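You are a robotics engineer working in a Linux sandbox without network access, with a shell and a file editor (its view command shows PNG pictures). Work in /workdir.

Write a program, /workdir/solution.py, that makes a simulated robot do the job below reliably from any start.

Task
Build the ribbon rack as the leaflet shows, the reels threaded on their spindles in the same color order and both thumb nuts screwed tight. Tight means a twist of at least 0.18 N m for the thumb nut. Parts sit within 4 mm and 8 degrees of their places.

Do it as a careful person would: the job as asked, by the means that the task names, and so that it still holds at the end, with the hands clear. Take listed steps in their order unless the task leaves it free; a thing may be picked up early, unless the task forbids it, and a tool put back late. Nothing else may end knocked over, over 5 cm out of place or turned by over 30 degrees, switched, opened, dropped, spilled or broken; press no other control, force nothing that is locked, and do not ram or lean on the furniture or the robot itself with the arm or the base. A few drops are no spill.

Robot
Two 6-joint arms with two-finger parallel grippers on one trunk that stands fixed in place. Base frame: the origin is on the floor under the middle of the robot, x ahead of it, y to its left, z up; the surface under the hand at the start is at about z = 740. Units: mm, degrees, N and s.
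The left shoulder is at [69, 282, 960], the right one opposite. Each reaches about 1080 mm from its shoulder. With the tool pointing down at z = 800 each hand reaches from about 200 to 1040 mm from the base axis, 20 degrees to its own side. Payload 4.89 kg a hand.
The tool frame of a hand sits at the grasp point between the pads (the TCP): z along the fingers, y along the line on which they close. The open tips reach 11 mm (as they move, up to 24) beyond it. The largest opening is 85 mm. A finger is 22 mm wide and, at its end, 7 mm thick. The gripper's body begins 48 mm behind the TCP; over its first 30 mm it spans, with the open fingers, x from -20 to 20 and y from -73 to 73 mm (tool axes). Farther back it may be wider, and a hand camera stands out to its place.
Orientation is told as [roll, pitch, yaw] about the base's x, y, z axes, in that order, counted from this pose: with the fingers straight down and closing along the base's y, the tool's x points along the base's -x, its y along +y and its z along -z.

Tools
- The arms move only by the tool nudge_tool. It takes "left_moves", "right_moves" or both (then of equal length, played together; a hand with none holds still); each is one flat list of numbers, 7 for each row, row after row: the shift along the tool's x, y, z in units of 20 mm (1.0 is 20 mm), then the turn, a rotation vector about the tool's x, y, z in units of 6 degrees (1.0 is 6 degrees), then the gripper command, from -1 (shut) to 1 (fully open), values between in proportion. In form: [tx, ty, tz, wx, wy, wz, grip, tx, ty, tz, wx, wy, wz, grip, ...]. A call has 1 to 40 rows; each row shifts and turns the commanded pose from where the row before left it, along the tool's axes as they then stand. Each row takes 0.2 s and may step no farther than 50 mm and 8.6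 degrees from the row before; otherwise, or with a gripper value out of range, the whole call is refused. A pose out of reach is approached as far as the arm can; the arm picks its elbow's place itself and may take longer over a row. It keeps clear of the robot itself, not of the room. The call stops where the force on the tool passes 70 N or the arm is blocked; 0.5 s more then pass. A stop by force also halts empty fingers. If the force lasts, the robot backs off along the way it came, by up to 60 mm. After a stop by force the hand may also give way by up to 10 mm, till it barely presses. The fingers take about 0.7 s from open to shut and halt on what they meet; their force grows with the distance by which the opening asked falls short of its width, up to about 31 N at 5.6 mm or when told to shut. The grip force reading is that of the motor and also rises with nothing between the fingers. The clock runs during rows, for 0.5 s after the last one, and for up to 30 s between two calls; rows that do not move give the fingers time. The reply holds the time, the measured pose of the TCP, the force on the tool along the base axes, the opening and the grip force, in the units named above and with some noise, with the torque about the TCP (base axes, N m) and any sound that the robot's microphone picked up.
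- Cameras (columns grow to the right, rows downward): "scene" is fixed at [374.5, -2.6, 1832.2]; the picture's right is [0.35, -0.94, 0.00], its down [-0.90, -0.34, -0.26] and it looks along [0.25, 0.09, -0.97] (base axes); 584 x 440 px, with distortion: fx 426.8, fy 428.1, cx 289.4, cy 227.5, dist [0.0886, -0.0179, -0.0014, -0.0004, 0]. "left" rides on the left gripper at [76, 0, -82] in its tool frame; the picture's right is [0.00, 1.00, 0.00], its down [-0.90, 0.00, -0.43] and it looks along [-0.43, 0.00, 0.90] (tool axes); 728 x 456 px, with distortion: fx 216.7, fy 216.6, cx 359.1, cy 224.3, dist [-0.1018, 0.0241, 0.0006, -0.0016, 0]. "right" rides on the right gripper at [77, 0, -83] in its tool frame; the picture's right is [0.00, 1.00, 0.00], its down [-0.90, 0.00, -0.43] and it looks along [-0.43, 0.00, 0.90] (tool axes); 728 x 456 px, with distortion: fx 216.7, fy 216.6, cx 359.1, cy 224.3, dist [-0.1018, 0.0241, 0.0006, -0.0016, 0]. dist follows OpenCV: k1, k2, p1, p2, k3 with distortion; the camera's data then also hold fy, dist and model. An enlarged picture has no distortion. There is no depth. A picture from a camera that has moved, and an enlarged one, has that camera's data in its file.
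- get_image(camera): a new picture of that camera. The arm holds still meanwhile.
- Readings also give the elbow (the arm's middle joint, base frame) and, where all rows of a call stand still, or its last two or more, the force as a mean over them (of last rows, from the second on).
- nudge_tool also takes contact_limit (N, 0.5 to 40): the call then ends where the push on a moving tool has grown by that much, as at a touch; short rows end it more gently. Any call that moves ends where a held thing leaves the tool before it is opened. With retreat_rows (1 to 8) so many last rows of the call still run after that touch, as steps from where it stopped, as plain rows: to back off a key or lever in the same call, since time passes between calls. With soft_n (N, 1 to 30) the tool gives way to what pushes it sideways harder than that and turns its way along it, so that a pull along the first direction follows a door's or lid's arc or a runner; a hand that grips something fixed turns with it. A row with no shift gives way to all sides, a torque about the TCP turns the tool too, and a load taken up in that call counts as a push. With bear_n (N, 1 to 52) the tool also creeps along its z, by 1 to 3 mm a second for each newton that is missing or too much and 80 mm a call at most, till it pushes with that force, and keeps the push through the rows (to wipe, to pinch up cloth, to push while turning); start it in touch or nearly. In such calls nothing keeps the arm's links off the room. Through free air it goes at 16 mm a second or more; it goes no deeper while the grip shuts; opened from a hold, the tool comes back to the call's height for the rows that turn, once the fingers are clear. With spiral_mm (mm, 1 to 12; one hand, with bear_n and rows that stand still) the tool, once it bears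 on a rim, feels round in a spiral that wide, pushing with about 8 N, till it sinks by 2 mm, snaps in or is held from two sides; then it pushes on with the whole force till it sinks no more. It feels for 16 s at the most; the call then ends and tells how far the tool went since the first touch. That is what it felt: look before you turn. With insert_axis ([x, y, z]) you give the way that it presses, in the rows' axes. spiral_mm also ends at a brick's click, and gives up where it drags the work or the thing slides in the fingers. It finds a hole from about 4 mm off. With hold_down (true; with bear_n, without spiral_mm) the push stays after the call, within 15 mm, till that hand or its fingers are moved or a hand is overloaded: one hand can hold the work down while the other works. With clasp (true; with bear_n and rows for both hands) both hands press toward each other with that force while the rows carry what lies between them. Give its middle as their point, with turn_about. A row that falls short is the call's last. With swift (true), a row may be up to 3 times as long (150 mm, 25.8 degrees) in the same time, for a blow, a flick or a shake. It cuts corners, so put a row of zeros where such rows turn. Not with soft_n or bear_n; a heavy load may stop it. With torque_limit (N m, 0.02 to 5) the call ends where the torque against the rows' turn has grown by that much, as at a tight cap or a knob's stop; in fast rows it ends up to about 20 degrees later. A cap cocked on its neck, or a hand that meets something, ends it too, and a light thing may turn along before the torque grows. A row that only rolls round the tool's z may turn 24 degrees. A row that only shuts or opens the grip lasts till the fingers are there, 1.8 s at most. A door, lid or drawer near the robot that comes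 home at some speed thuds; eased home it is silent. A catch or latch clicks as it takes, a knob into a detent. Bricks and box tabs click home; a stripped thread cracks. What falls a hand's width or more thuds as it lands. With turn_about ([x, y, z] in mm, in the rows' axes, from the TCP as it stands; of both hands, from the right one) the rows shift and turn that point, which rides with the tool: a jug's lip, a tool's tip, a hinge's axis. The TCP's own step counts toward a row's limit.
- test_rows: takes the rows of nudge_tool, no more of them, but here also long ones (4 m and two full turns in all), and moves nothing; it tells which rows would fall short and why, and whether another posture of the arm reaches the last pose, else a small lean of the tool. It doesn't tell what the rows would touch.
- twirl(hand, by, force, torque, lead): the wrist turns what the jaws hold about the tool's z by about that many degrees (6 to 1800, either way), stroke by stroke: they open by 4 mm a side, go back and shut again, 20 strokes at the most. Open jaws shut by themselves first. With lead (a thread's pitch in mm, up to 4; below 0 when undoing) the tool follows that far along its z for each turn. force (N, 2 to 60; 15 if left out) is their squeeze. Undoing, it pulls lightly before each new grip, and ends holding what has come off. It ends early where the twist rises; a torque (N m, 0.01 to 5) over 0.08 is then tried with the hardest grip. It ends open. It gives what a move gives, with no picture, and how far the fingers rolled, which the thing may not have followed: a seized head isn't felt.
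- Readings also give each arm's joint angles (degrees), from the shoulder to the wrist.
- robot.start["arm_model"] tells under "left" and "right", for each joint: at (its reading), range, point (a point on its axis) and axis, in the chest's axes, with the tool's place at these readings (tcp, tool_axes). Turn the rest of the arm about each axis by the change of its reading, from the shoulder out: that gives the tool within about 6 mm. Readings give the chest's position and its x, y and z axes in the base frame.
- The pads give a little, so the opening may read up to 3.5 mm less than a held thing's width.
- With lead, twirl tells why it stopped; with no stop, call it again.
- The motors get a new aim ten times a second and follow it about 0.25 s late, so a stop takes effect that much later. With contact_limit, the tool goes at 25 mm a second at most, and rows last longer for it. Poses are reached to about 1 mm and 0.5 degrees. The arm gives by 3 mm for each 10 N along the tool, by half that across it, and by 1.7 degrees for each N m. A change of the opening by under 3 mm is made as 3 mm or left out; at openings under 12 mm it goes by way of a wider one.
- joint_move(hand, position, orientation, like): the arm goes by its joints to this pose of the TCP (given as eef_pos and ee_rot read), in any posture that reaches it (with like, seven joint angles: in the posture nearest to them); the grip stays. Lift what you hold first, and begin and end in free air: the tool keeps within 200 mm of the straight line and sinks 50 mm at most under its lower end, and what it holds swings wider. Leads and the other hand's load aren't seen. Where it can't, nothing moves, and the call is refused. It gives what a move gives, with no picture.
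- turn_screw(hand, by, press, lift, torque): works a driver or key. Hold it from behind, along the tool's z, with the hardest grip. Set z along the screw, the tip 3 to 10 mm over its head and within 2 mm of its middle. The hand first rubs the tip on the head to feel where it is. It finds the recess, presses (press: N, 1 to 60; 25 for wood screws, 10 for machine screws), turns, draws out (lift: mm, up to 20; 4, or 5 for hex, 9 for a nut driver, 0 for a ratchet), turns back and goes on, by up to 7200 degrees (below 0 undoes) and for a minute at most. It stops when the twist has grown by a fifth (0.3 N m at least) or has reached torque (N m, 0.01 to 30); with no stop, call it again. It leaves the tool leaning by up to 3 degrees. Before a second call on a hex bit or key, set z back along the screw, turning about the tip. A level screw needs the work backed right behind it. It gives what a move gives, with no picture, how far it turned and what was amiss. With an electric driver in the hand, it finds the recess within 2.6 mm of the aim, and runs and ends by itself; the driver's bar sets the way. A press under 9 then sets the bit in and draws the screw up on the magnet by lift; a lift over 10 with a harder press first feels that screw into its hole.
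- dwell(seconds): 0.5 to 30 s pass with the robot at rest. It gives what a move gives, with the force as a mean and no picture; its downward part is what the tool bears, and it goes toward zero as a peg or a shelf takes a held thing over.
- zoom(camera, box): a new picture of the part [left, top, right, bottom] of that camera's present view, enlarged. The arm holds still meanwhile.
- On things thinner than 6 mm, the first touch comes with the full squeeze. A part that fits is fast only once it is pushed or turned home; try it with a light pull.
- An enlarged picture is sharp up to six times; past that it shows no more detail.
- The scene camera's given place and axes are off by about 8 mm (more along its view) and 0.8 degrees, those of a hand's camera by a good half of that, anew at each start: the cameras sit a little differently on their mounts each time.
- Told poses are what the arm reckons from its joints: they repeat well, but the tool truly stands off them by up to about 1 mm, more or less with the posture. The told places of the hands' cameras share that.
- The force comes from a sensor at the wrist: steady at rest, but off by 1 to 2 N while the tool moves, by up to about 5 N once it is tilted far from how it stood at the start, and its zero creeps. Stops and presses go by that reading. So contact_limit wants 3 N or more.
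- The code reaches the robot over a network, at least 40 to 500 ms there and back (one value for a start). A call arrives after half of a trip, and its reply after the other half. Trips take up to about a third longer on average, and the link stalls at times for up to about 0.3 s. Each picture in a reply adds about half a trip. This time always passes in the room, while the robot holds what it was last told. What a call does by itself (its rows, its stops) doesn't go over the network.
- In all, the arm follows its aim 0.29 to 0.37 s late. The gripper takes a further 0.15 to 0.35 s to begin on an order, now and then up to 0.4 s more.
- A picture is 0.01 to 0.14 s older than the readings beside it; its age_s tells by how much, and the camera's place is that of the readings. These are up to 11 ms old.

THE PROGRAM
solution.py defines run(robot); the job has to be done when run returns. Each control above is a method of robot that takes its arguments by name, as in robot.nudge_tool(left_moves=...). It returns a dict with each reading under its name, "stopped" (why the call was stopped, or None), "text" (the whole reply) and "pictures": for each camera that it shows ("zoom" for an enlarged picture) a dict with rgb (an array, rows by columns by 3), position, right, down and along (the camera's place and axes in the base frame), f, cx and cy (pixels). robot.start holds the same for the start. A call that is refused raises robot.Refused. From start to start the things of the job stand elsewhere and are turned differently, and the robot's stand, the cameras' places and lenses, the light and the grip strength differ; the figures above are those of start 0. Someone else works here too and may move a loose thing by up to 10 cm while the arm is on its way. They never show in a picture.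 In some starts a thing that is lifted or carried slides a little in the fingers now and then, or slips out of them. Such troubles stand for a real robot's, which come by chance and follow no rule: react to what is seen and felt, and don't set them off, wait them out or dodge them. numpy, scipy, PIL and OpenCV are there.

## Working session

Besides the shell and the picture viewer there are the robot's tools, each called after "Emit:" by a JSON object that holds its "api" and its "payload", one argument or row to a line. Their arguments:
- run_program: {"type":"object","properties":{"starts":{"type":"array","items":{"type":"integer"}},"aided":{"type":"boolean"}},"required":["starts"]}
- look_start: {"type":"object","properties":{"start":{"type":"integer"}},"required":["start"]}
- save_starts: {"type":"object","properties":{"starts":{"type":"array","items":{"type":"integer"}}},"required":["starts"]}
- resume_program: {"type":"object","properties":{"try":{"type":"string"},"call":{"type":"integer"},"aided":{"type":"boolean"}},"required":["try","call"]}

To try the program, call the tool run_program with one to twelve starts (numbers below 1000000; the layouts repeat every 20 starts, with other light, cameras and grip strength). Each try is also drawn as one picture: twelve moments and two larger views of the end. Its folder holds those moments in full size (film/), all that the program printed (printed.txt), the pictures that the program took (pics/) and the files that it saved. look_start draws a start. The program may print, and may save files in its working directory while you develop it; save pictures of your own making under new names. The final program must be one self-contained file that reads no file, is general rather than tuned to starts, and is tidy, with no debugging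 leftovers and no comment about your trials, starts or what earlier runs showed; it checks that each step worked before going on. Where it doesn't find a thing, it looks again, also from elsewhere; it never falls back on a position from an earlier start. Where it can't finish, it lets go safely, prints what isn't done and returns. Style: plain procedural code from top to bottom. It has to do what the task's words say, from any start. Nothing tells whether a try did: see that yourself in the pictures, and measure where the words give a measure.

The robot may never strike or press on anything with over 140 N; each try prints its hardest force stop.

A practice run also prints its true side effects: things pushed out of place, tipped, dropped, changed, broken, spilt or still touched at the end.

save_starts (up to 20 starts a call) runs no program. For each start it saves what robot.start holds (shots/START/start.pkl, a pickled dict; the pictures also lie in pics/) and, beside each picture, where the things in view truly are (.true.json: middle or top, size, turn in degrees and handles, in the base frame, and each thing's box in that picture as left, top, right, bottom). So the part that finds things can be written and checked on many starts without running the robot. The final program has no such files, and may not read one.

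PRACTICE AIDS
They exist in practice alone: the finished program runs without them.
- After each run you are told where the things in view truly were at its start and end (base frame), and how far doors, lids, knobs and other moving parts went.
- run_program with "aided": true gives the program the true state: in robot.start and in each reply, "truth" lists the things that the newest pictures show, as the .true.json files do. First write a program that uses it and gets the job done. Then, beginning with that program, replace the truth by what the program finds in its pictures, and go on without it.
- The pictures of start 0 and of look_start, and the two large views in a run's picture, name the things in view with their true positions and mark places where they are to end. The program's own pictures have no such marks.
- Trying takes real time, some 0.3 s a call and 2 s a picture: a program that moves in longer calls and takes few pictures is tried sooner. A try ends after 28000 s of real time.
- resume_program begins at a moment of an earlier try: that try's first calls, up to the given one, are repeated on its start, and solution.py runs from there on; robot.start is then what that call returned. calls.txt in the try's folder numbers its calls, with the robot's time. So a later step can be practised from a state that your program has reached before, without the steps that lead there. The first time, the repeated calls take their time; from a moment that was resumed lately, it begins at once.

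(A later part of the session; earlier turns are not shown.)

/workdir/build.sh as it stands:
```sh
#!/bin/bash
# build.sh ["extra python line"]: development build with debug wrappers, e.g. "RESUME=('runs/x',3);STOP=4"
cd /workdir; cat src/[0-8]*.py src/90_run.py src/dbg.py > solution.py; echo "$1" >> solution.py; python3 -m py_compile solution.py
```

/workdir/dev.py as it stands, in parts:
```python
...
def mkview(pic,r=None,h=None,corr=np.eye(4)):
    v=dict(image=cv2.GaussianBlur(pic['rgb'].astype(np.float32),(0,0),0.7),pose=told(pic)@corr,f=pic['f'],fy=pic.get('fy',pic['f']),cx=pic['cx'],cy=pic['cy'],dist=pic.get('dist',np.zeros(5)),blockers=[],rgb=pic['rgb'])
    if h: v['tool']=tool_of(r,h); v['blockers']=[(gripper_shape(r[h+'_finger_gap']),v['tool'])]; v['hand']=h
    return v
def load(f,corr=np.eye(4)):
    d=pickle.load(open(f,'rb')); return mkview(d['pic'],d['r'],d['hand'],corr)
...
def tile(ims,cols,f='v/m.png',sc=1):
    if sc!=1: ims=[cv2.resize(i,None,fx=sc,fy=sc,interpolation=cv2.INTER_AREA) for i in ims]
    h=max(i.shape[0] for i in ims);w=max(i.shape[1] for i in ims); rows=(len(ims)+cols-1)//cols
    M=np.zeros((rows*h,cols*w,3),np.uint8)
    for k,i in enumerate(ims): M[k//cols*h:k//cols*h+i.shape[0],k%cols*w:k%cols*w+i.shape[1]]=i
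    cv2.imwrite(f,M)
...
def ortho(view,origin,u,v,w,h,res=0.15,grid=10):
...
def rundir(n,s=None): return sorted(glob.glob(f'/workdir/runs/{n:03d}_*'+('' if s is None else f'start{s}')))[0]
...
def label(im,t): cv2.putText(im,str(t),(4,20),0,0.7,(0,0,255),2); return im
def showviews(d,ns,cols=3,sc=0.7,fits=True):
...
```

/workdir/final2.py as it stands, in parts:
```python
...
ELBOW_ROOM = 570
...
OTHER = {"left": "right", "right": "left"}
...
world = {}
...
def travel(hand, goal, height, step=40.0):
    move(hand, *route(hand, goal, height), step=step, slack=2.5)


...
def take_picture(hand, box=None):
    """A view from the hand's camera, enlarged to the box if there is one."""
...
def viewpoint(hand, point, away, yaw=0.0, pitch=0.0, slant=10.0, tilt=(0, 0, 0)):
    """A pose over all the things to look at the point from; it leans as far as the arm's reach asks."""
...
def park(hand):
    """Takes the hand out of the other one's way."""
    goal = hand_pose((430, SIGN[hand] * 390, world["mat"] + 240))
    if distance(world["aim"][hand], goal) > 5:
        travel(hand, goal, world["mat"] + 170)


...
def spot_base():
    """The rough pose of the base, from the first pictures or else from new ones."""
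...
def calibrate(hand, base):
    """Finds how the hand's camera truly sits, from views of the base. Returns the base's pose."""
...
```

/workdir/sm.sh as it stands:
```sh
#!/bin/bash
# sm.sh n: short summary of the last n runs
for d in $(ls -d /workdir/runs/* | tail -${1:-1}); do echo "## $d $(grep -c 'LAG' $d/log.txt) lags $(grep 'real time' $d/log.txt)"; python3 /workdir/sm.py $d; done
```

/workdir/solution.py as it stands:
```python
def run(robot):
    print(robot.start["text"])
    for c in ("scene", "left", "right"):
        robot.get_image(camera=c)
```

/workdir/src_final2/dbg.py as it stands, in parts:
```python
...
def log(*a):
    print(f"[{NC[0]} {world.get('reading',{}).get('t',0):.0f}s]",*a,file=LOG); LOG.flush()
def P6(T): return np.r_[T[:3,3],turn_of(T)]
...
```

Emit:
{"api": "resume_program", "payload": {
  "try": "runs/063_start455",
  "call": 276
}}

```text
start 455: the program ran to its end; ended at 552 s after 3 calls; force stops 1, the hardest at 70 N; side effects: ribbon spindle is still touched; picture: runs/064_start455/film.png
truly, at the start (base frame, mm): rack base middle [685.0, 50.0, 759.0], turned -90.0 degrees; slotted side middle [725.0, 205.0, 793.0], turned -90.0 degrees; keeper strip middle [586.0, 252.0, 756.0], turned -21.0 degrees; slotted side middle [725.0, 265.0, 793.0], turned -90.0 degrees; keeper strip middle [518.0, 458.0, 756.0], turned 36.0 degrees; spindle middle [715.0, 386.0, 765.0], turned 90.0 degrees; ribbon reel middle [941.0, -221.0, 751.0], turned 129.0 degrees; ribbon reel middle [519.0, -117.0, 759.0], turned 50.0 degrees; ribbon reel middle [645.0, -256.0, 759.0], turned -2.0 degrees; ribbon reel middle [750.0, -95.0, 759.0], turned -76.0 degrees; spindle middle [715.0, 436.0, 765.0], turned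 90.0 degrees; ribbon reel middle [550.0, -220.0, 759.0], turned -90.0 degrees; ribbon reel middle [712.0, -353.0, 759.0], turned 140.0 degrees; ribbon reel middle [474.0, 105.0, 757.0], turned -103.0 degrees; ribbon reel middle [567.0, -310.0, 759.0], turned 71.0 degrees; guide hoop middle [535.0, 235.0, 774.0], turned -90.0 degrees
truly, at the end (base frame, mm): rack base middle [685.0, 50.0, 759.0], turned -90.0 degrees; slotted side middle [699.0, -19.0, 797.0], turned -90.0 degrees; keeper strip middle [586.0, 252.0, 756.0], turned -21.0 degrees; slotted side middle [699.0, 119.0, 797.0], turned -90.0 degrees; keeper strip middle [518.0, 458.0, 756.0], turned 36.0 degrees; spindle middle [736.0, 51.0, 805.0], turned -180.0 degrees; ribbon reel middle [941.0, -221.0, 751.0], turned 129.0 degrees; ribbon reel middle [558.0, 73.0, 881.0], turned 149.0 degrees; ribbon reel middle [750.0, -95.0, 759.0], turned -76.0 degrees; spindle middle [576.0, 103.0, 882.0], turned -30.0 degrees; ribbon reel middle [736.0, 99.0, 803.0], turned -180.0 degrees; ribbon reel middle [736.0, 77.0, 803.0], turned 0.0 degrees; ribbon reel middle [736.0, 26.0, 803.0], turned 0.0 degrees; ribbon reel middle [736.0, 4.0, 803.0], turned -180.0 degrees; guide hoop middle [535.0, 235.0, 774.0], turned -90.0 degrees; thumb nut middle [671.0, -186.0, 755.0], turned 1.0 degrees
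t: 552.0
left_eef_pos: [575.3, 101.7, 894.2]
left_ee_rot: [0.0, 0.0, -120.1]
left_ft_force: [0.4, -0.1, -1.0]
left_moment: [0.01, 0.09, -0.01]
left_finger_gap: 17.2
left_grip_force: 38.4
left_joint angles: [18.9, 22.7, 0.0, 100.8, 123.5, 90.0, -101.2]
left_elbow: [212.9, 360.0, 1351.9]
right_eef_pos: [916.7, -170.9, 886.0]
right_ee_rot: [-18.8, -15.9, -1.6]
right_ft_force: [-0.5, 1.0, -0.7]
right_moment: [-0.19, -0.08, -0.04]
right_finger_gap: 72.4
right_grip_force: 0.1
right_joint angles: [13.5, 60.4, 0.0, 41.7, 112.4, 112.2, 15.6]
right_elbow: [418.0, -327.1, 1169.9]
right joints allow a turn about the tool's z of: [160.0, -190.0]
chest position: [-0.2, 0.0, 960.1]
chest axes: [[1.0, 0.0, 0.0003], [0.0, 1.0, 0.0], [-0.0003, 0.0, 1.0]]
stops so far: 1, the hardest at 70 N
stopped in row 12 (right hand): the force on the tool passed its limit at 70 N (the readings are from after the stop); the commanded pose is now the measured one
```

```bash
cd /workdir && cp final2.py solution.py && ls runs/064_start455/pics && python3 - <<'E'
import cv2,glob,numpy as np
fs=sorted(glob.glob('/workdir/runs/064_start455/pics/*.png'))
s=cv2.imread([f for f in fs if 'scene' in f][-1]); r=cv2.imread([f for f in fs if 'right' in f][-1]); l=cv2.imread([f for f in fs if 'left' in f][-1])
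s=cv2.resize(s,(1210,912),interpolation=cv2.INTER_CUBIC)
cv2.imwrite('/workdir/v/m.png',np.hstack([s,np.vstack([r,l])]))
E
```

```text
319_scene.json
319_scene.png
320_left.json
320_left.png
321_right.json
321_right.png
```

View /workdir/v/m.png

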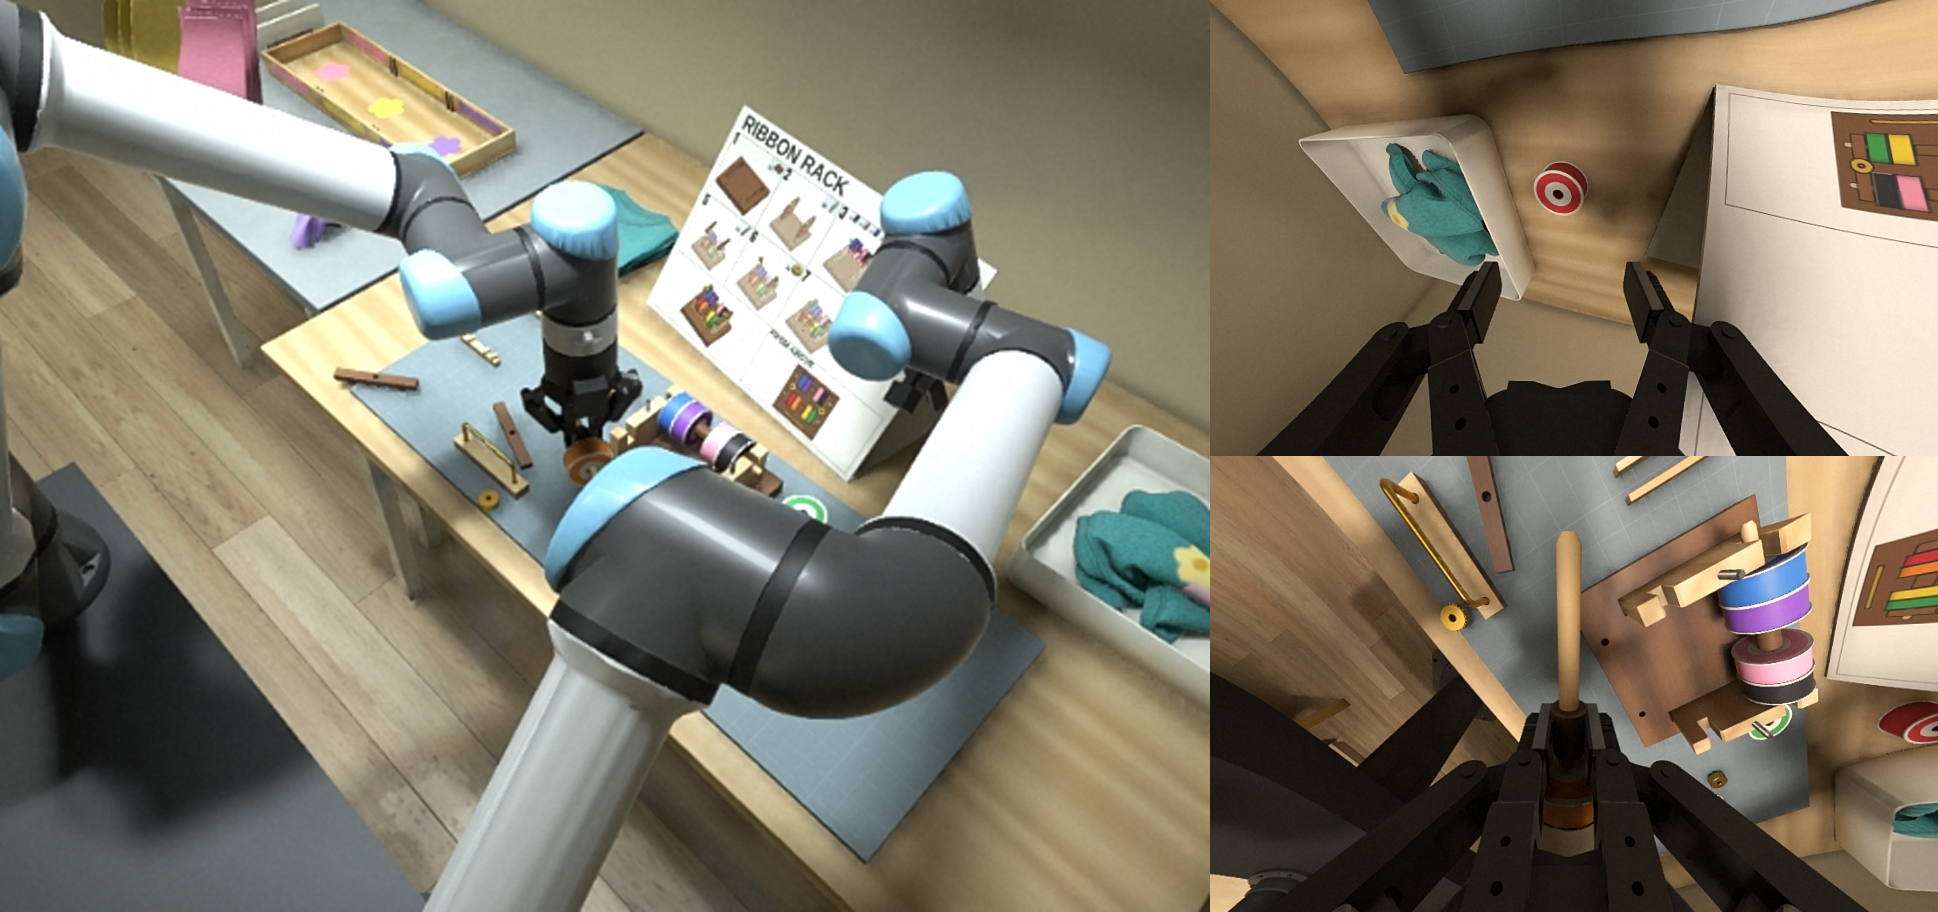

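```bash
cd /workdir && cat > t70.py <<'E'
from dev import *
import json
ims=[]
for s in range(20):
    d=pickle.load(open(f'shots/{s}/start.pkl','rb'))
    T=json.load(open(f'shots/{s}/pics/000_scene.true.json'))
    T=T['things'] if isinstance(T,dict) else T
    b=np.array([x for x in T if x['name']=='rack base'][0]['centre'])
    v=mkview(d['pictures']['scene'])
    im=ortho(v,b+(300,0,-19),(0,-1,0),(-1,0,0),900,500,res=2,grid=100)
    ims.append(label(im,'   %d'%s))
tile(ims,4)
E
python3 t70.py
```

```text
(no output)
```

View /workdir/v/m.png

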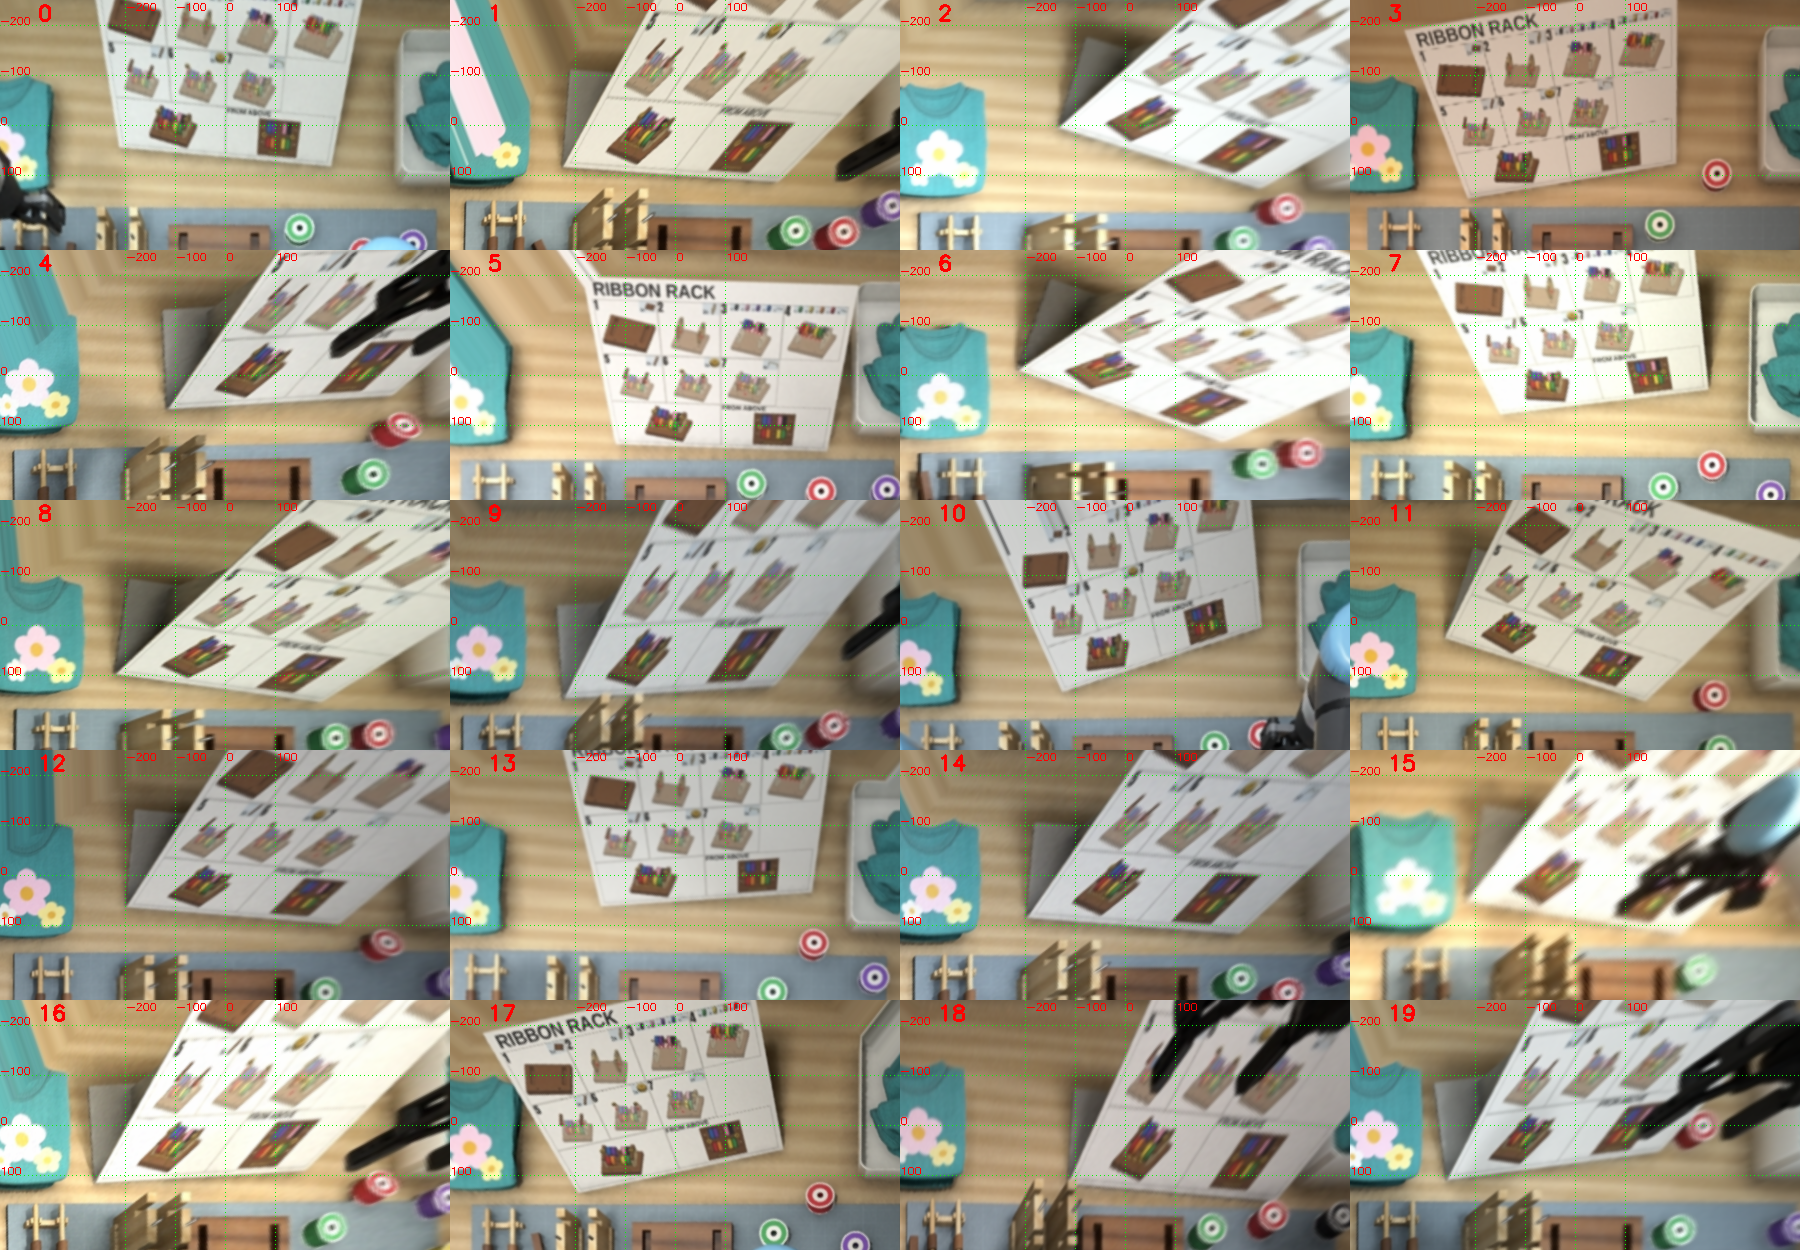

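```bash
cd /workdir && grep -H "passed its limit\|is blocked\|presses on" runs/0[3-6]*/log.txt | cut -c1-260 | head -20; python3 - <<'E'
from dev import *
d=rundir(61,435)
showviews(d,[14,16,18,20,22,36,38,40,(rundir(61,239),22)],3,0.82,fits=False)
E
```

```text
runs/033_start207/log.txt:[485 979s] SETBACK the left hand did not get there: it presses on something
runs/033_start207/log.txt:[496 1003s] SETBACK the left hand did not get there: it presses on something
runs/033_start207/log.txt:[507 1027s] SETBACK the left hand did not get there: it presses on something
runs/033_start207/log.txt:[518 1051s] SETBACK the left hand did not get there: it presses on something
runs/033_start207/log.txt:[529 1074s] SETBACK the left hand did not get there: it presses on something
runs/033_start207/log.txt:[540 1099s] SETBACK the left hand did not get there: it presses on something
runs/033_start207/log.txt:[551 1122s] SETBACK the left hand did not get there: it presses on something
runs/033_start210/log.txt:[78 183s] SETBACK the left hand did not get there: it presses on something
runs/033_start210/log.txt:[104 240s] SETBACK the left hand did not get there: it presses on something
runs/033_start210/log.txt:[130 296s] SETBACK the left hand did not get there: it presses on something
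runs/033_start210/log.txt:[158 354s] SETBACK the left hand did not get there: it presses on something
runs/038_start210/log.txt:[91 200s] SETBACK the left hand did not get there: it presses on something
runs/038_start210/log.txt:[103 223s] SETBACK the left hand did not get there: it presses on something
runs/038_start210/log.txt:[124 269s] SETBACK the left hand did not get there: it presses on something
runs/038_start210/log.txt:[136 292s] SETBACK the left hand did not get there: it presses on something
runs/038_start210/log.txt:[157 338s] SETBACK the left hand did not get there: it presses on something
runs/038_start210/log.txt:[169 360s] SETBACK the left hand did not get there: it presses on something
runs/038_start210/log.txt:[224 495s] SETBACK the right hand did not get there: it presses on something
runs/038_start210/log.txt:[235 516s] SETBACK the right hand did not get there: it presses on something
runs/038_start210/log.txt:[256 561s] SETBACK the right hand did not get there: it presses on something
```

View /workdir/v/m.png

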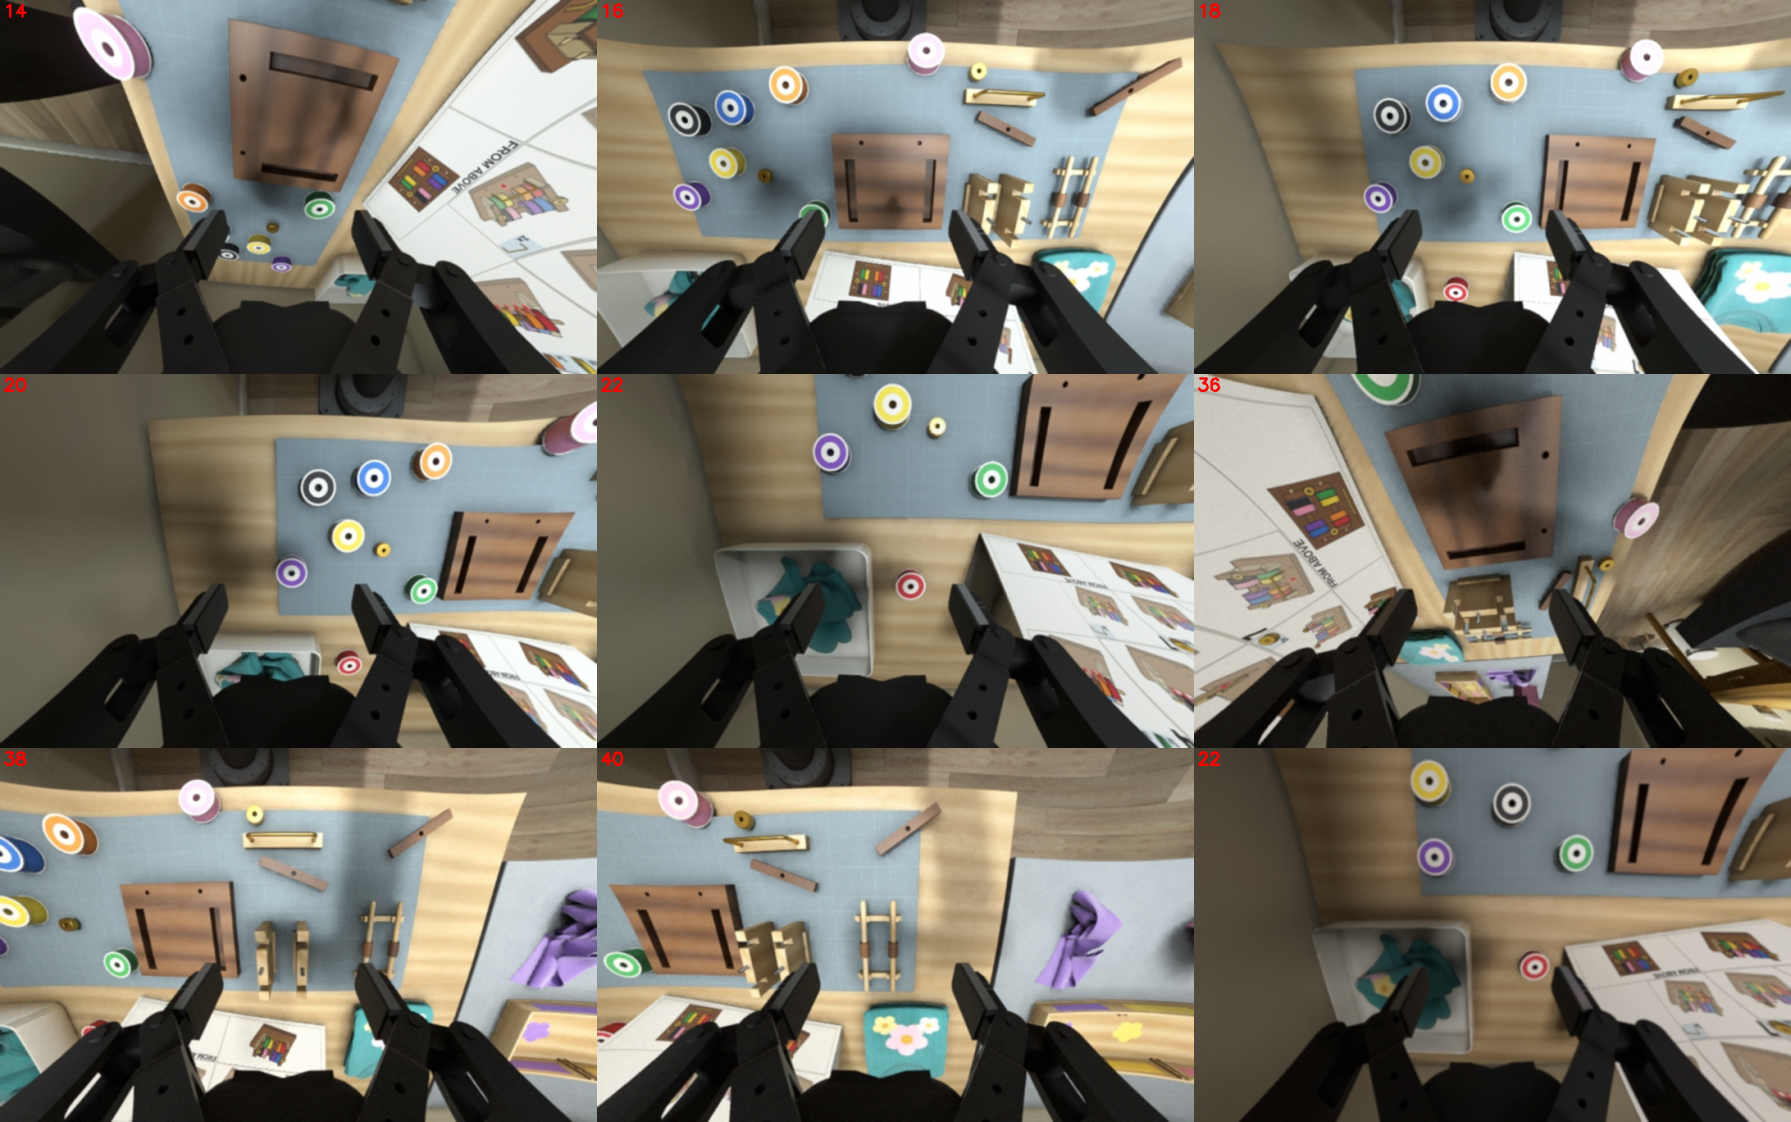

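```bash
cd /workdir && cat > /tmp/exp.py <<'E'
MAXSET=5
def prepare():
    base = spot_base()
    world["fence"] = base[1, 3] - ELBOW_ROOM
    hand='right'
    park(OTHER[hand])
    world["base"] = base = calibrate(hand, base)
    world["mat"] = base[2, 3] - 22
    for spot,away,pitch in (((330,-150,60),480,-28),((330,-330,60),430,-25),((330,0,60),480,-28)):
        travel(hand, viewpoint(hand, base[:3,3]+spot, away, 0, pitch), world["mat"] + 240)
        v=take_picture(hand); log('VIEW',v['n'],P6(base))
STOP=1
E
./build.sh "$(cat /tmp/exp.py)"
```

```text
(no output)
```

Emit:
{"api": "run_program", "payload": {
  "starts": [203,204,211,215,219,202,206,218],
  "aided": true
}}

```text
start 203: the program ran to its end; ended at 53 s after 20 calls; force stops 0; side effects: none; picture: runs/065_start203/film.png
truly, at the start (base frame, mm): rack base middle [785.0, -100.0, 759.0], turned -90.0 degrees; slotted side middle [825.0, 55.0, 793.0], turned -90.0 degrees; keeper strip middle [563.0, 238.0, 748.0], turned 8.0 degrees; slotted side middle [825.0, 115.0, 793.0], turned -90.0 degrees; keeper strip middle [720.0, 94.0, 756.0], turned -154.0 degrees; spindle middle [815.0, 236.0, 765.0], turned 90.0 degrees; ribbon reel middle [973.0, -362.0, 751.0], turned -146.0 degrees; ribbon reel middle [616.0, -70.0, 759.0], turned -24.0 degrees; ribbon reel middle [749.0, -371.0, 759.0], turned 31.0 degrees; ribbon reel middle [871.0, -251.0, 759.0], turned 104.0 degrees; spindle middle [815.0, 286.0, 765.0], turned 90.0 degrees; ribbon reel middle [574.0, -407.0, 757.0], turned -71.0 degrees; ribbon reel middle [670.0, -523.0, 759.0], turned 122.0 degrees; ribbon reel middle [746.0, -244.0, 759.0], turned 12.0 degrees; ribbon reel middle [799.0, -539.0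, 757.0], turned 101.0 degrees; guide hoop middle [635.0, 85.0, 774.0], turned -90.0 degrees
truly, at the end (base frame, mm): rack base middle [785.0, -100.0, 759.0], turned -90.0 degrees; slotted side middle [825.0, 55.0, 793.0], turned -90.0 degrees; keeper strip middle [563.0, 238.0, 748.0], turned 8.0 degrees; slotted side middle [825.0, 115.0, 793.0], turned -90.0 degrees; keeper strip middle [720.0, 94.0, 756.0], turned -154.0 degrees; spindle middle [815.0, 236.0, 765.0], turned 90.0 degrees; ribbon reel middle [973.0, -362.0, 751.0], turned -146.0 degrees; ribbon reel middle [616.0, -70.0, 759.0], turned -24.0 degrees; ribbon reel middle [749.0, -371.0, 759.0], turned 31.0 degrees; ribbon reel middle [871.0, -251.0, 759.0], turned 104.0 degrees; spindle middle [815.0, 286.0, 765.0], turned 90.0 degrees; ribbon reel middle [574.0, -407.0, 757.0], turned -71.0 degrees; ribbon reel middle [670.0, -523.0, 759.0], turned 122.0 degrees; ribbon reel middle [746.0, -244.0, 759.0], turned 12.0 degrees; ribbon reel middle [799.0, -539.0, 757.0], turned 101.0 degrees; guide hoop middle [635.0, 85.0, 774.0], turned -90.0 degrees
The ribbon rack is built.

start 204: the program ran to its end; ended at 57 s after 20 calls; force stops 0; side effects: none; picture: runs/065_start204/film.png
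truly, at the start (base frame, mm): rack base middle [585.0, -100.0, 759.0], turned -90.0 degrees; slotted side middle [625.0, 55.0, 793.0], turned -90.0 degrees; keeper strip middle [419.0, 290.0, 756.0], turned -13.0 degrees; slotted side middle [625.0, 115.0, 793.0], turned -90.0 degrees; keeper strip middle [492.0, 201.0, 756.0], turned 171.0 degrees; spindle middle [615.0, 236.0, 765.0], turned 90.0 degrees; ribbon reel middle [728.0, -371.0, 757.0], turned 143.0 degrees; ribbon reel middle [428.0, -143.0, 759.0], turned 110.0 degrees; ribbon reel middle [421.0, -455.0, 759.0], turned 160.0 degrees; ribbon reel middle [640.0, -310.0, 759.0], turned 1.0 degrees; spindle middle [615.0, 286.0, 765.0], turned 90.0 degrees; ribbon reel middle [551.0, -509.0, 759.0], turned -179.0 degrees; ribbon reel middle [660.0, -523.0, 759.0], turned -8.0 degrees; ribbon reel middle [550.0, -280.0, 759.0], turned -90.0 degrees; ribbon reel middle [556.0, -412.0, 759.0], turned -141.0 degrees; guide hoop middle [435.0, 85.0, 774.0], turned -90.0 degrees
truly, at the end (base frame, mm): rack base middle [585.0, -100.0, 759.0], turned -90.0 degrees; slotted side middle [625.0, 55.0, 793.0], turned -90.0 degrees; keeper strip middle [419.0, 290.0, 756.0], turned -13.0 degrees; slotted side middle [625.0, 115.0, 793.0], turned -90.0 degrees; keeper strip middle [492.0, 201.0, 756.0], turned 171.0 degrees; spindle middle [615.0, 236.0, 765.0], turned 90.0 degrees; ribbon reel middle [728.0, -371.0, 757.0], turned 143.0 degrees; ribbon reel middle [428.0, -143.0, 759.0], turned 110.0 degrees; ribbon reel middle [421.0, -455.0, 759.0], turned 160.0 degrees; ribbon reel middle [640.0, -310.0, 759.0], turned 1.0 degrees; spindle middle [615.0, 286.0, 765.0], turned 90.0 degrees; ribbon reel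 middle [551.0, -509.0, 759.0], turned -179.0 degrees; ribbon reel middle [660.0, -523.0, 759.0], turned -8.0 degrees; ribbon reel middle [550.0, -280.0, 759.0], turned -90.0 degrees; ribbon reel middle [556.0, -412.0, 759.0], turned -141.0 degrees; guide hoop middle [435.0, 85.0, 774.0], turned -90.0 degrees
The ribbon rack is built.

start 211: the program ran to its end; ended at 50 s after 20 calls; force stops 0; side effects: none; picture: runs/065_start211/film.png
truly, at the start (base frame, mm): rack base middle [735.0, 0.0, 759.0], turned -90.0 degrees; slotted side middle [775.0, 155.0, 793.0], turned -90.0 degrees; keeper strip middle [575.0, 345.0, 756.0], turned 0.0 degrees; slotted side middle [775.0, 215.0, 793.0], turned -90.0 degrees; keeper strip middle [630.0, 345.0, 756.0], turned 0.0 degrees; spindle middle [765.0, 336.0, 765.0], turned 90.0 degrees; ribbon reel middle [896.0, -260.0, 751.0], turned -59.0 degrees; ribbon reel middle [553.0, -192.0, 759.0], turned 167.0 degrees; ribbon reel middle [597.0, -369.0, 759.0], turned 15.0 degrees; ribbon reel middle [786.0, -264.0, 759.0], turned -162.0 degrees; spindle middle [765.0, 386.0, 765.0], turned 90.0 degrees; ribbon reel middle [590.0, -65.0, 759.0], turned -156.0 degrees; ribbon reel middle [664.0, -283.0, 759.0], turned 30.0 degrees; ribbon reel middle [723.0, -165.0, 759.0], turned -5.0 degrees; ribbon reel middle [698.0, -395.0, 759.0], turned -34.0 degrees; guide hoop middle [585.0, 185.0, 774.0], turned -90.0 degrees
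truly, at the end (base frame, mm): rack base middle [735.0, 0.0, 759.0], turned -90.0 degrees; slotted side middle [775.0, 155.0, 793.0], turned -90.0 degrees; keeper strip middle [575.0, 345.0, 756.0], turned 0.0 degrees; slotted side middle [775.0, 215.0, 793.0], turned -90.0 degrees; keeper strip middle [630.0, 345.0, 756.0], turned 0.0 degrees; spindle middle [765.0, 336.0, 765.0], turned 90.0 degrees; ribbon reel middle [896.0, -260.0, 751.0], turned -59.0 degrees; ribbon reel middle [553.0, -192.0, 759.0], turned 167.0 degrees; ribbon reel middle [597.0, -369.0, 759.0], turned 15.0 degrees; ribbon reel middle [786.0, -264.0, 759.0], turned -162.0 degrees; spindle middle [765.0, 386.0, 765.0], turned 90.0 degrees; ribbon reel middle [590.0, -65.0, 759.0], turned -156.0 degrees; ribbon reel middle [664.0, -283.0, 759.0], turned 30.0 degrees; ribbon reel middle [723.0, -165.0, 759.0], turned -5.0 degrees; ribbon reel middle [698.0, -395.0, 759.0], turned -34.0 degrees; guide hoop middle [585.0, 185.0, 774.0], turned -90.0 degrees
The ribbon rack is built.

start 215: the program ran to its end; ended at 53 s after 20 calls; force stops 0; side effects: none; picture: runs/065_start215/film.png
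truly, at the start (base frame, mm): rack base middle [685.0, 50.0, 759.0], turned -90.0 degrees; slotted side middle [725.0, 205.0, 793.0], turned -90.0 degrees; keeper strip middle [586.0, 252.0, 756.0], turned -21.0 degrees; slotted side middle [725.0, 265.0, 793.0], turned -90.0 degrees; keeper strip middle [518.0, 458.0, 756.0], turned 35.0 degrees; spindle middle [715.0, 386.0, 765.0], turned 90.0 degrees; ribbon reel middle [941.0, -221.0, 751.0], turned 129.0 degrees; ribbon reel middle [519.0, -117.0, 759.0], turned 50.0 degrees; ribbon reel middle [645.0, -256.0, 759.0], turned -2.0 degrees; ribbon reel middle [750.0, -95.0, 759.0], turned -76.0 degrees; spindle middle [715.0, 436.0, 765.0], turned 90.0 degrees; ribbon reel middle [550.0, -220.0, 759.0], turned -90.0 degrees; ribbon reel middle [712.0, -353.0, 759.0], turned 140.0 degrees; ribbon reel middle [474.0, 105.0, 757.0], turned -103.0 degrees; ribbon reel middle [567.0, -310.0, 759.0], turned 71.0 degrees; guide hoop middle [535.0, 235.0, 774.0], turned -90.0 degrees
truly, at the end (base frame, mm): rack base middle [685.0, 50.0, 759.0], turned -90.0 degrees; slotted side middle [725.0, 205.0, 793.0], turned -90.0 degrees; keeper strip middle [586.0, 252.0, 756.0], turned -21.0 degrees; slotted side middle [725.0, 265.0, 793.0], turned -90.0 degrees; keeper strip middle [518.0, 458.0, 756.0], turned 35.0 degrees; spindle middle [715.0, 386.0, 765.0], turned 90.0 degrees; ribbon reel middle [941.0, -221.0, 751.0], turned 129.0 degrees; ribbon reel middle [519.0, -117.0, 759.0], turned 50.0 degrees; ribbon reel middle [645.0, -256.0, 759.0], turned -2.0 degrees; ribbon reel middle [750.0, -95.0, 759.0], turned -76.0 degrees; spindle middle [715.0, 436.0, 765.0], turned 90.0 degrees; ribbon reel middle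 [550.0, -220.0, 759.0], turned -90.0 degrees; ribbon reel middle [712.0, -353.0, 759.0], turned 140.0 degrees; ribbon reel middle [474.0, 105.0, 757.0], turned -103.0 degrees; ribbon reel middle [567.0, -310.0, 759.0], turned 71.0 degrees; guide hoop middle [535.0, 235.0, 774.0], turned -90.0 degrees
The ribbon rack is built.

start 219: the program ran to its end; ended at 58 s after 20 calls; force stops 0; side effects: none; picture: runs/065_start219/film.png
truly, at the start (base frame, mm): rack base middle [585.0, -50.0, 759.0], turned -90.0 degrees; slotted side middle [625.0, 105.0, 793.0], turned -90.0 degrees; keeper strip middle [479.0, 389.0, 752.0], turned -9.0 degrees; slotted side middle [625.0, 165.0, 793.0], turned -90.0 degrees; keeper strip middle [511.0, 201.0, 756.0], turned 162.0 degrees; spindle middle [615.0, 286.0, 765.0], turned 90.0 degrees; ribbon reel middle [850.0, -272.0, 751.0], turned 35.0 degrees; ribbon reel middle [456.0, -254.0, 759.0], turned 120.0 degrees; ribbon reel middle [542.0, -448.0, 759.0], turned 127.0 degrees; ribbon reel middle [646.0, -218.0, 759.0], turned 12.0 degrees; spindle middle [615.0, 336.0, 765.0], turned 90.0 degrees; ribbon reel middle [395.0, -360.0, 759.0], turned 57.0 degrees; ribbon reel middle [653.0, -446.0, 759.0], turned 155.0 degrees; ribbon reel middle [408.0, -114.0, 759.0], turned -137.0 degrees; ribbon reel middle [575.0, -324.0, 759.0], turned -20.0 degrees; guide hoop middle [435.0, 135.0, 774.0], turned -90.0 degrees
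truly, at the end (base frame, mm): rack base middle [585.0, -50.0, 759.0], turned -90.0 degrees; slotted side middle [625.0, 105.0, 793.0], turned -90.0 degrees; keeper strip middle [479.0, 389.0, 752.0], turned -9.0 degrees; slotted side middle [625.0, 165.0, 793.0], turned -90.0 degrees; keeper strip middle [511.0, 201.0, 756.0], turned 162.0 degrees; spindle middle [615.0, 286.0, 765.0], turned 90.0 degrees; ribbon reel middle [850.0, -272.0, 751.0], turned 35.0 degrees; ribbon reel middle [456.0, -254.0, 759.0], turned 120.0 degrees; ribbon reel middle [542.0, -448.0, 759.0], turned 127.0 degrees; ribbon reel middle [646.0, -218.0, 759.0], turned 12.0 degrees; spindle middle [615.0, 336.0, 765.0], turned 90.0 degrees; ribbon reel middle [395.0, -360.0, 759.0], turned 57.0 degrees; ribbon reel middle [653.0, -446.0, 759.0], turned 155.0 degrees; ribbon reel middle [408.0, -114.0, 759.0], turned -137.0 degrees; ribbon reel middle [575.0, -324.0, 759.0], turned -20.0 degrees; guide hoop middle [435.0, 135.0, 774.0], turned -90.0 degrees
The ribbon rack is built.

start 202: the program ran to its end; ended at 56 s after 20 calls; force stops 0; side effects: none; picture: runs/065_start202/film.png
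truly, at the start (base frame, mm): rack base middle [735.0, -50.0, 759.0], turned -90.0 degrees; slotted side middle [775.0, 105.0, 793.0], turned -90.0 degrees; keeper strip middle [637.0, 147.0, 756.0], turned 2.0 degrees; slotted side middle [775.0, 165.0, 793.0], turned -90.0 degrees; keeper strip middle [628.0, 351.0, 756.0], turned -153.0 degrees; spindle middle [765.0, 286.0, 765.0], turned 90.0 degrees; ribbon reel middle [864.0, -315.0, 759.0], turned -178.0 degrees; ribbon reel middle [586.0, -187.0, 759.0], turned -32.0 degrees; ribbon reel middle [628.0, -286.0, 759.0], turned 51.0 degrees; ribbon reel middle [800.0, -230.0, 759.0], turned -90.0 degrees; spindle middle [765.0, 336.0, 765.0], turned 90.0 degrees; ribbon reel middle [571.0, -395.0, 759.0], turned 42.0 degrees; ribbon reel middle [781.0, -377.0, 759.0], turned -47.0 degrees; ribbon reel middle [715.0, -204.0, 759.0], turned -80.0 degrees; ribbon reel middle [735.0, -492.0, 757.0], turned 12.0 degrees; guide hoop middle [585.0, 135.0, 774.0], turned -90.0 degrees
truly, at the end (base frame, mm): rack base middle [735.0, -50.0, 759.0], turned -90.0 degrees; slotted side middle [775.0, 105.0, 793.0], turned -90.0 degrees; keeper strip middle [637.0, 147.0, 756.0], turned 2.0 degrees; slotted side middle [775.0, 165.0, 793.0], turned -90.0 degrees; keeper strip middle [628.0, 351.0, 756.0], turned -153.0 degrees; spindle middle [765.0, 286.0, 765.0], turned 90.0 degrees; ribbon reel middle [864.0, -315.0, 759.0], turned -178.0 degrees; ribbon reel middle [586.0, -187.0, 759.0], turned -32.0 degrees; ribbon reel middle [628.0, -286.0, 759.0], turned 51.0 degrees; ribbon reel middle [800.0, -230.0, 759.0], turned -90.0 degrees; spindle middle [765.0, 336.0, 765.0], turned 90.0 degrees; ribbon reel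 middle [571.0, -395.0, 759.0], turned 42.0 degrees; ribbon reel middle [781.0, -377.0, 759.0], turned -47.0 degrees; ribbon reel middle [715.0, -204.0, 759.0], turned -80.0 degrees; ribbon reel middle [735.0, -492.0, 757.0], turned 12.0 degrees; guide hoop middle [585.0, 135.0, 774.0], turned -90.0 degrees
The ribbon rack is built.

start 206: the program ran to its end; ended at 56 s after 20 calls; force stops 0; side effects: none; picture: runs/065_start206/film.png
truly, at the start (base frame, mm): rack base middle [635.0, 0.0, 759.0], turned -90.0 degrees; slotted side middle [675.0, 155.0, 793.0], turned -90.0 degrees; keeper strip middle [669.0, 429.0, 756.0], turned -80.0 degrees; slotted side middle [675.0, 215.0, 793.0], turned -90.0 degrees; keeper strip middle [438.0, 238.0, 756.0], turned -167.0 degrees; spindle middle [665.0, 336.0, 765.0], turned 90.0 degrees; ribbon reel middle [752.0, -279.0, 759.0], turned 60.0 degrees; ribbon reel middle [425.0, -112.0, 757.0], turned 55.0 degrees; ribbon reel middle [519.0, -380.0, 759.0], turned 159.0 degrees; ribbon reel middle [732.0, -195.0, 759.0], turned -90.0 degrees; spindle middle [665.0, 386.0, 765.0], turned 90.0 degrees; ribbon reel middle [607.0, -350.0, 759.0], turned -71.0 degrees; ribbon reel middle [485.0, -202.0, 759.0], turned 72.0 degrees; ribbon reel middle [583.0, -158.0, 759.0], turned 14.0 degrees; ribbon reel middle [605.0, -258.0, 759.0], turned -75.0 degrees; guide hoop middle [485.0, 185.0, 774.0], turned -90.0 degrees
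truly, at the end (base frame, mm): rack base middle [635.0, 0.0, 759.0], turned -90.0 degrees; slotted side middle [675.0, 155.0, 793.0], turned -90.0 degrees; keeper strip middle [669.0, 429.0, 756.0], turned -80.0 degrees; slotted side middle [675.0, 215.0, 793.0], turned -90.0 degrees; keeper strip middle [438.0, 238.0, 756.0], turned -167.0 degrees; spindle middle [665.0, 336.0, 765.0], turned 90.0 degrees; ribbon reel middle [752.0, -279.0, 759.0], turned 60.0 degrees; ribbon reel middle [425.0, -112.0, 757.0], turned 55.0 degrees; ribbon reel middle [519.0, -380.0, 759.0], turned 159.0 degrees; ribbon reel middle [732.0, -195.0, 759.0], turned -90.0 degrees; spindle middle [665.0, 386.0, 765.0], turned 90.0 degrees; ribbon reel middle [607.0, -350.0, 759.0], turned -71.0 degrees; ribbon reel middle [485.0, -202.0, 759.0], turned 72.0 degrees; ribbon reel middle [583.0, -158.0, 759.0], turned 14.0 degrees; ribbon reel middle [605.0, -258.0, 759.0], turned -75.0 degrees; guide hoop middle [485.0, 185.0, 774.0], turned -90.0 degrees
The ribbon rack is built.

start 218: the program ran to its end; ended at 51 s after 20 calls; force stops 0; side effects: none; picture: runs/065_start218/film.png
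truly, at the start (base frame, mm): rack base middle [585.0, 50.0, 759.0], turned -90.0 degrees; slotted side middle [625.0, 205.0, 793.0], turned -90.0 degrees; keeper strip middle [415.0, 431.0, 756.0], turned 128.0 degrees; slotted side middle [625.0, 265.0, 793.0], turned -90.0 degrees; keeper strip middle [574.0, 470.0, 756.0], turned 90.0 degrees; spindle middle [615.0, 386.0, 765.0], turned 90.0 degrees; ribbon reel middle [678.0, -224.0, 759.0], turned 12.0 degrees; ribbon reel middle [375.0, -11.0, 757.0], turned -144.0 degrees; ribbon reel middle [576.0, -208.0, 759.0], turned 92.0 degrees; ribbon reel middle [651.0, -103.0, 759.0], turned 151.0 degrees; spindle middle [615.0, 436.0, 765.0], turned 90.0 degrees; ribbon reel middle [425.0, -180.0, 759.0], turned 4.0 degrees; ribbon reel middle [462.0, -370.0, 759.0], turned 147.0 degrees; ribbon reel middle [550.0, -130.0, 759.0], turned -90.0 degrees; ribbon reel middle [680.0, -361.0, 759.0], turned -159.0 degrees; guide hoop middle [435.0, 235.0, 774.0], turned -90.0 degrees
truly, at the end (base frame, mm): rack base middle [585.0, 50.0, 759.0], turned -90.0 degrees; slotted side middle [625.0, 205.0, 793.0], turned -90.0 degrees; keeper strip middle [415.0, 431.0, 756.0], turned 128.0 degrees; slotted side middle [625.0, 265.0, 793.0], turned -90.0 degrees; keeper strip middle [574.0, 470.0, 756.0], turned 90.0 degrees; spindle middle [615.0, 386.0, 765.0], turned 90.0 degrees; ribbon reel middle [678.0, -224.0, 759.0], turned 12.0 degrees; ribbon reel middle [375.0, -11.0, 757.0], turned -144.0 degrees; ribbon reel middle [576.0, -208.0, 759.0], turned 92.0 degrees; ribbon reel middle [651.0, -103.0, 759.0], turned 151.0 degrees; spindle middle [615.0, 436.0, 765.0], turned 90.0 degrees; ribbon reel middle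 [425.0, -180.0, 759.0], turned 4.0 degrees; ribbon reel middle [462.0, -370.0, 759.0], turned 147.0 degrees; ribbon reel middle [550.0, -130.0, 759.0], turned -90.0 degrees; ribbon reel middle [680.0, -361.0, 759.0], turned -159.0 degrees; guide hoop middle [435.0, 235.0, 774.0], turned -90.0 degrees
The ribbon rack is built.
```

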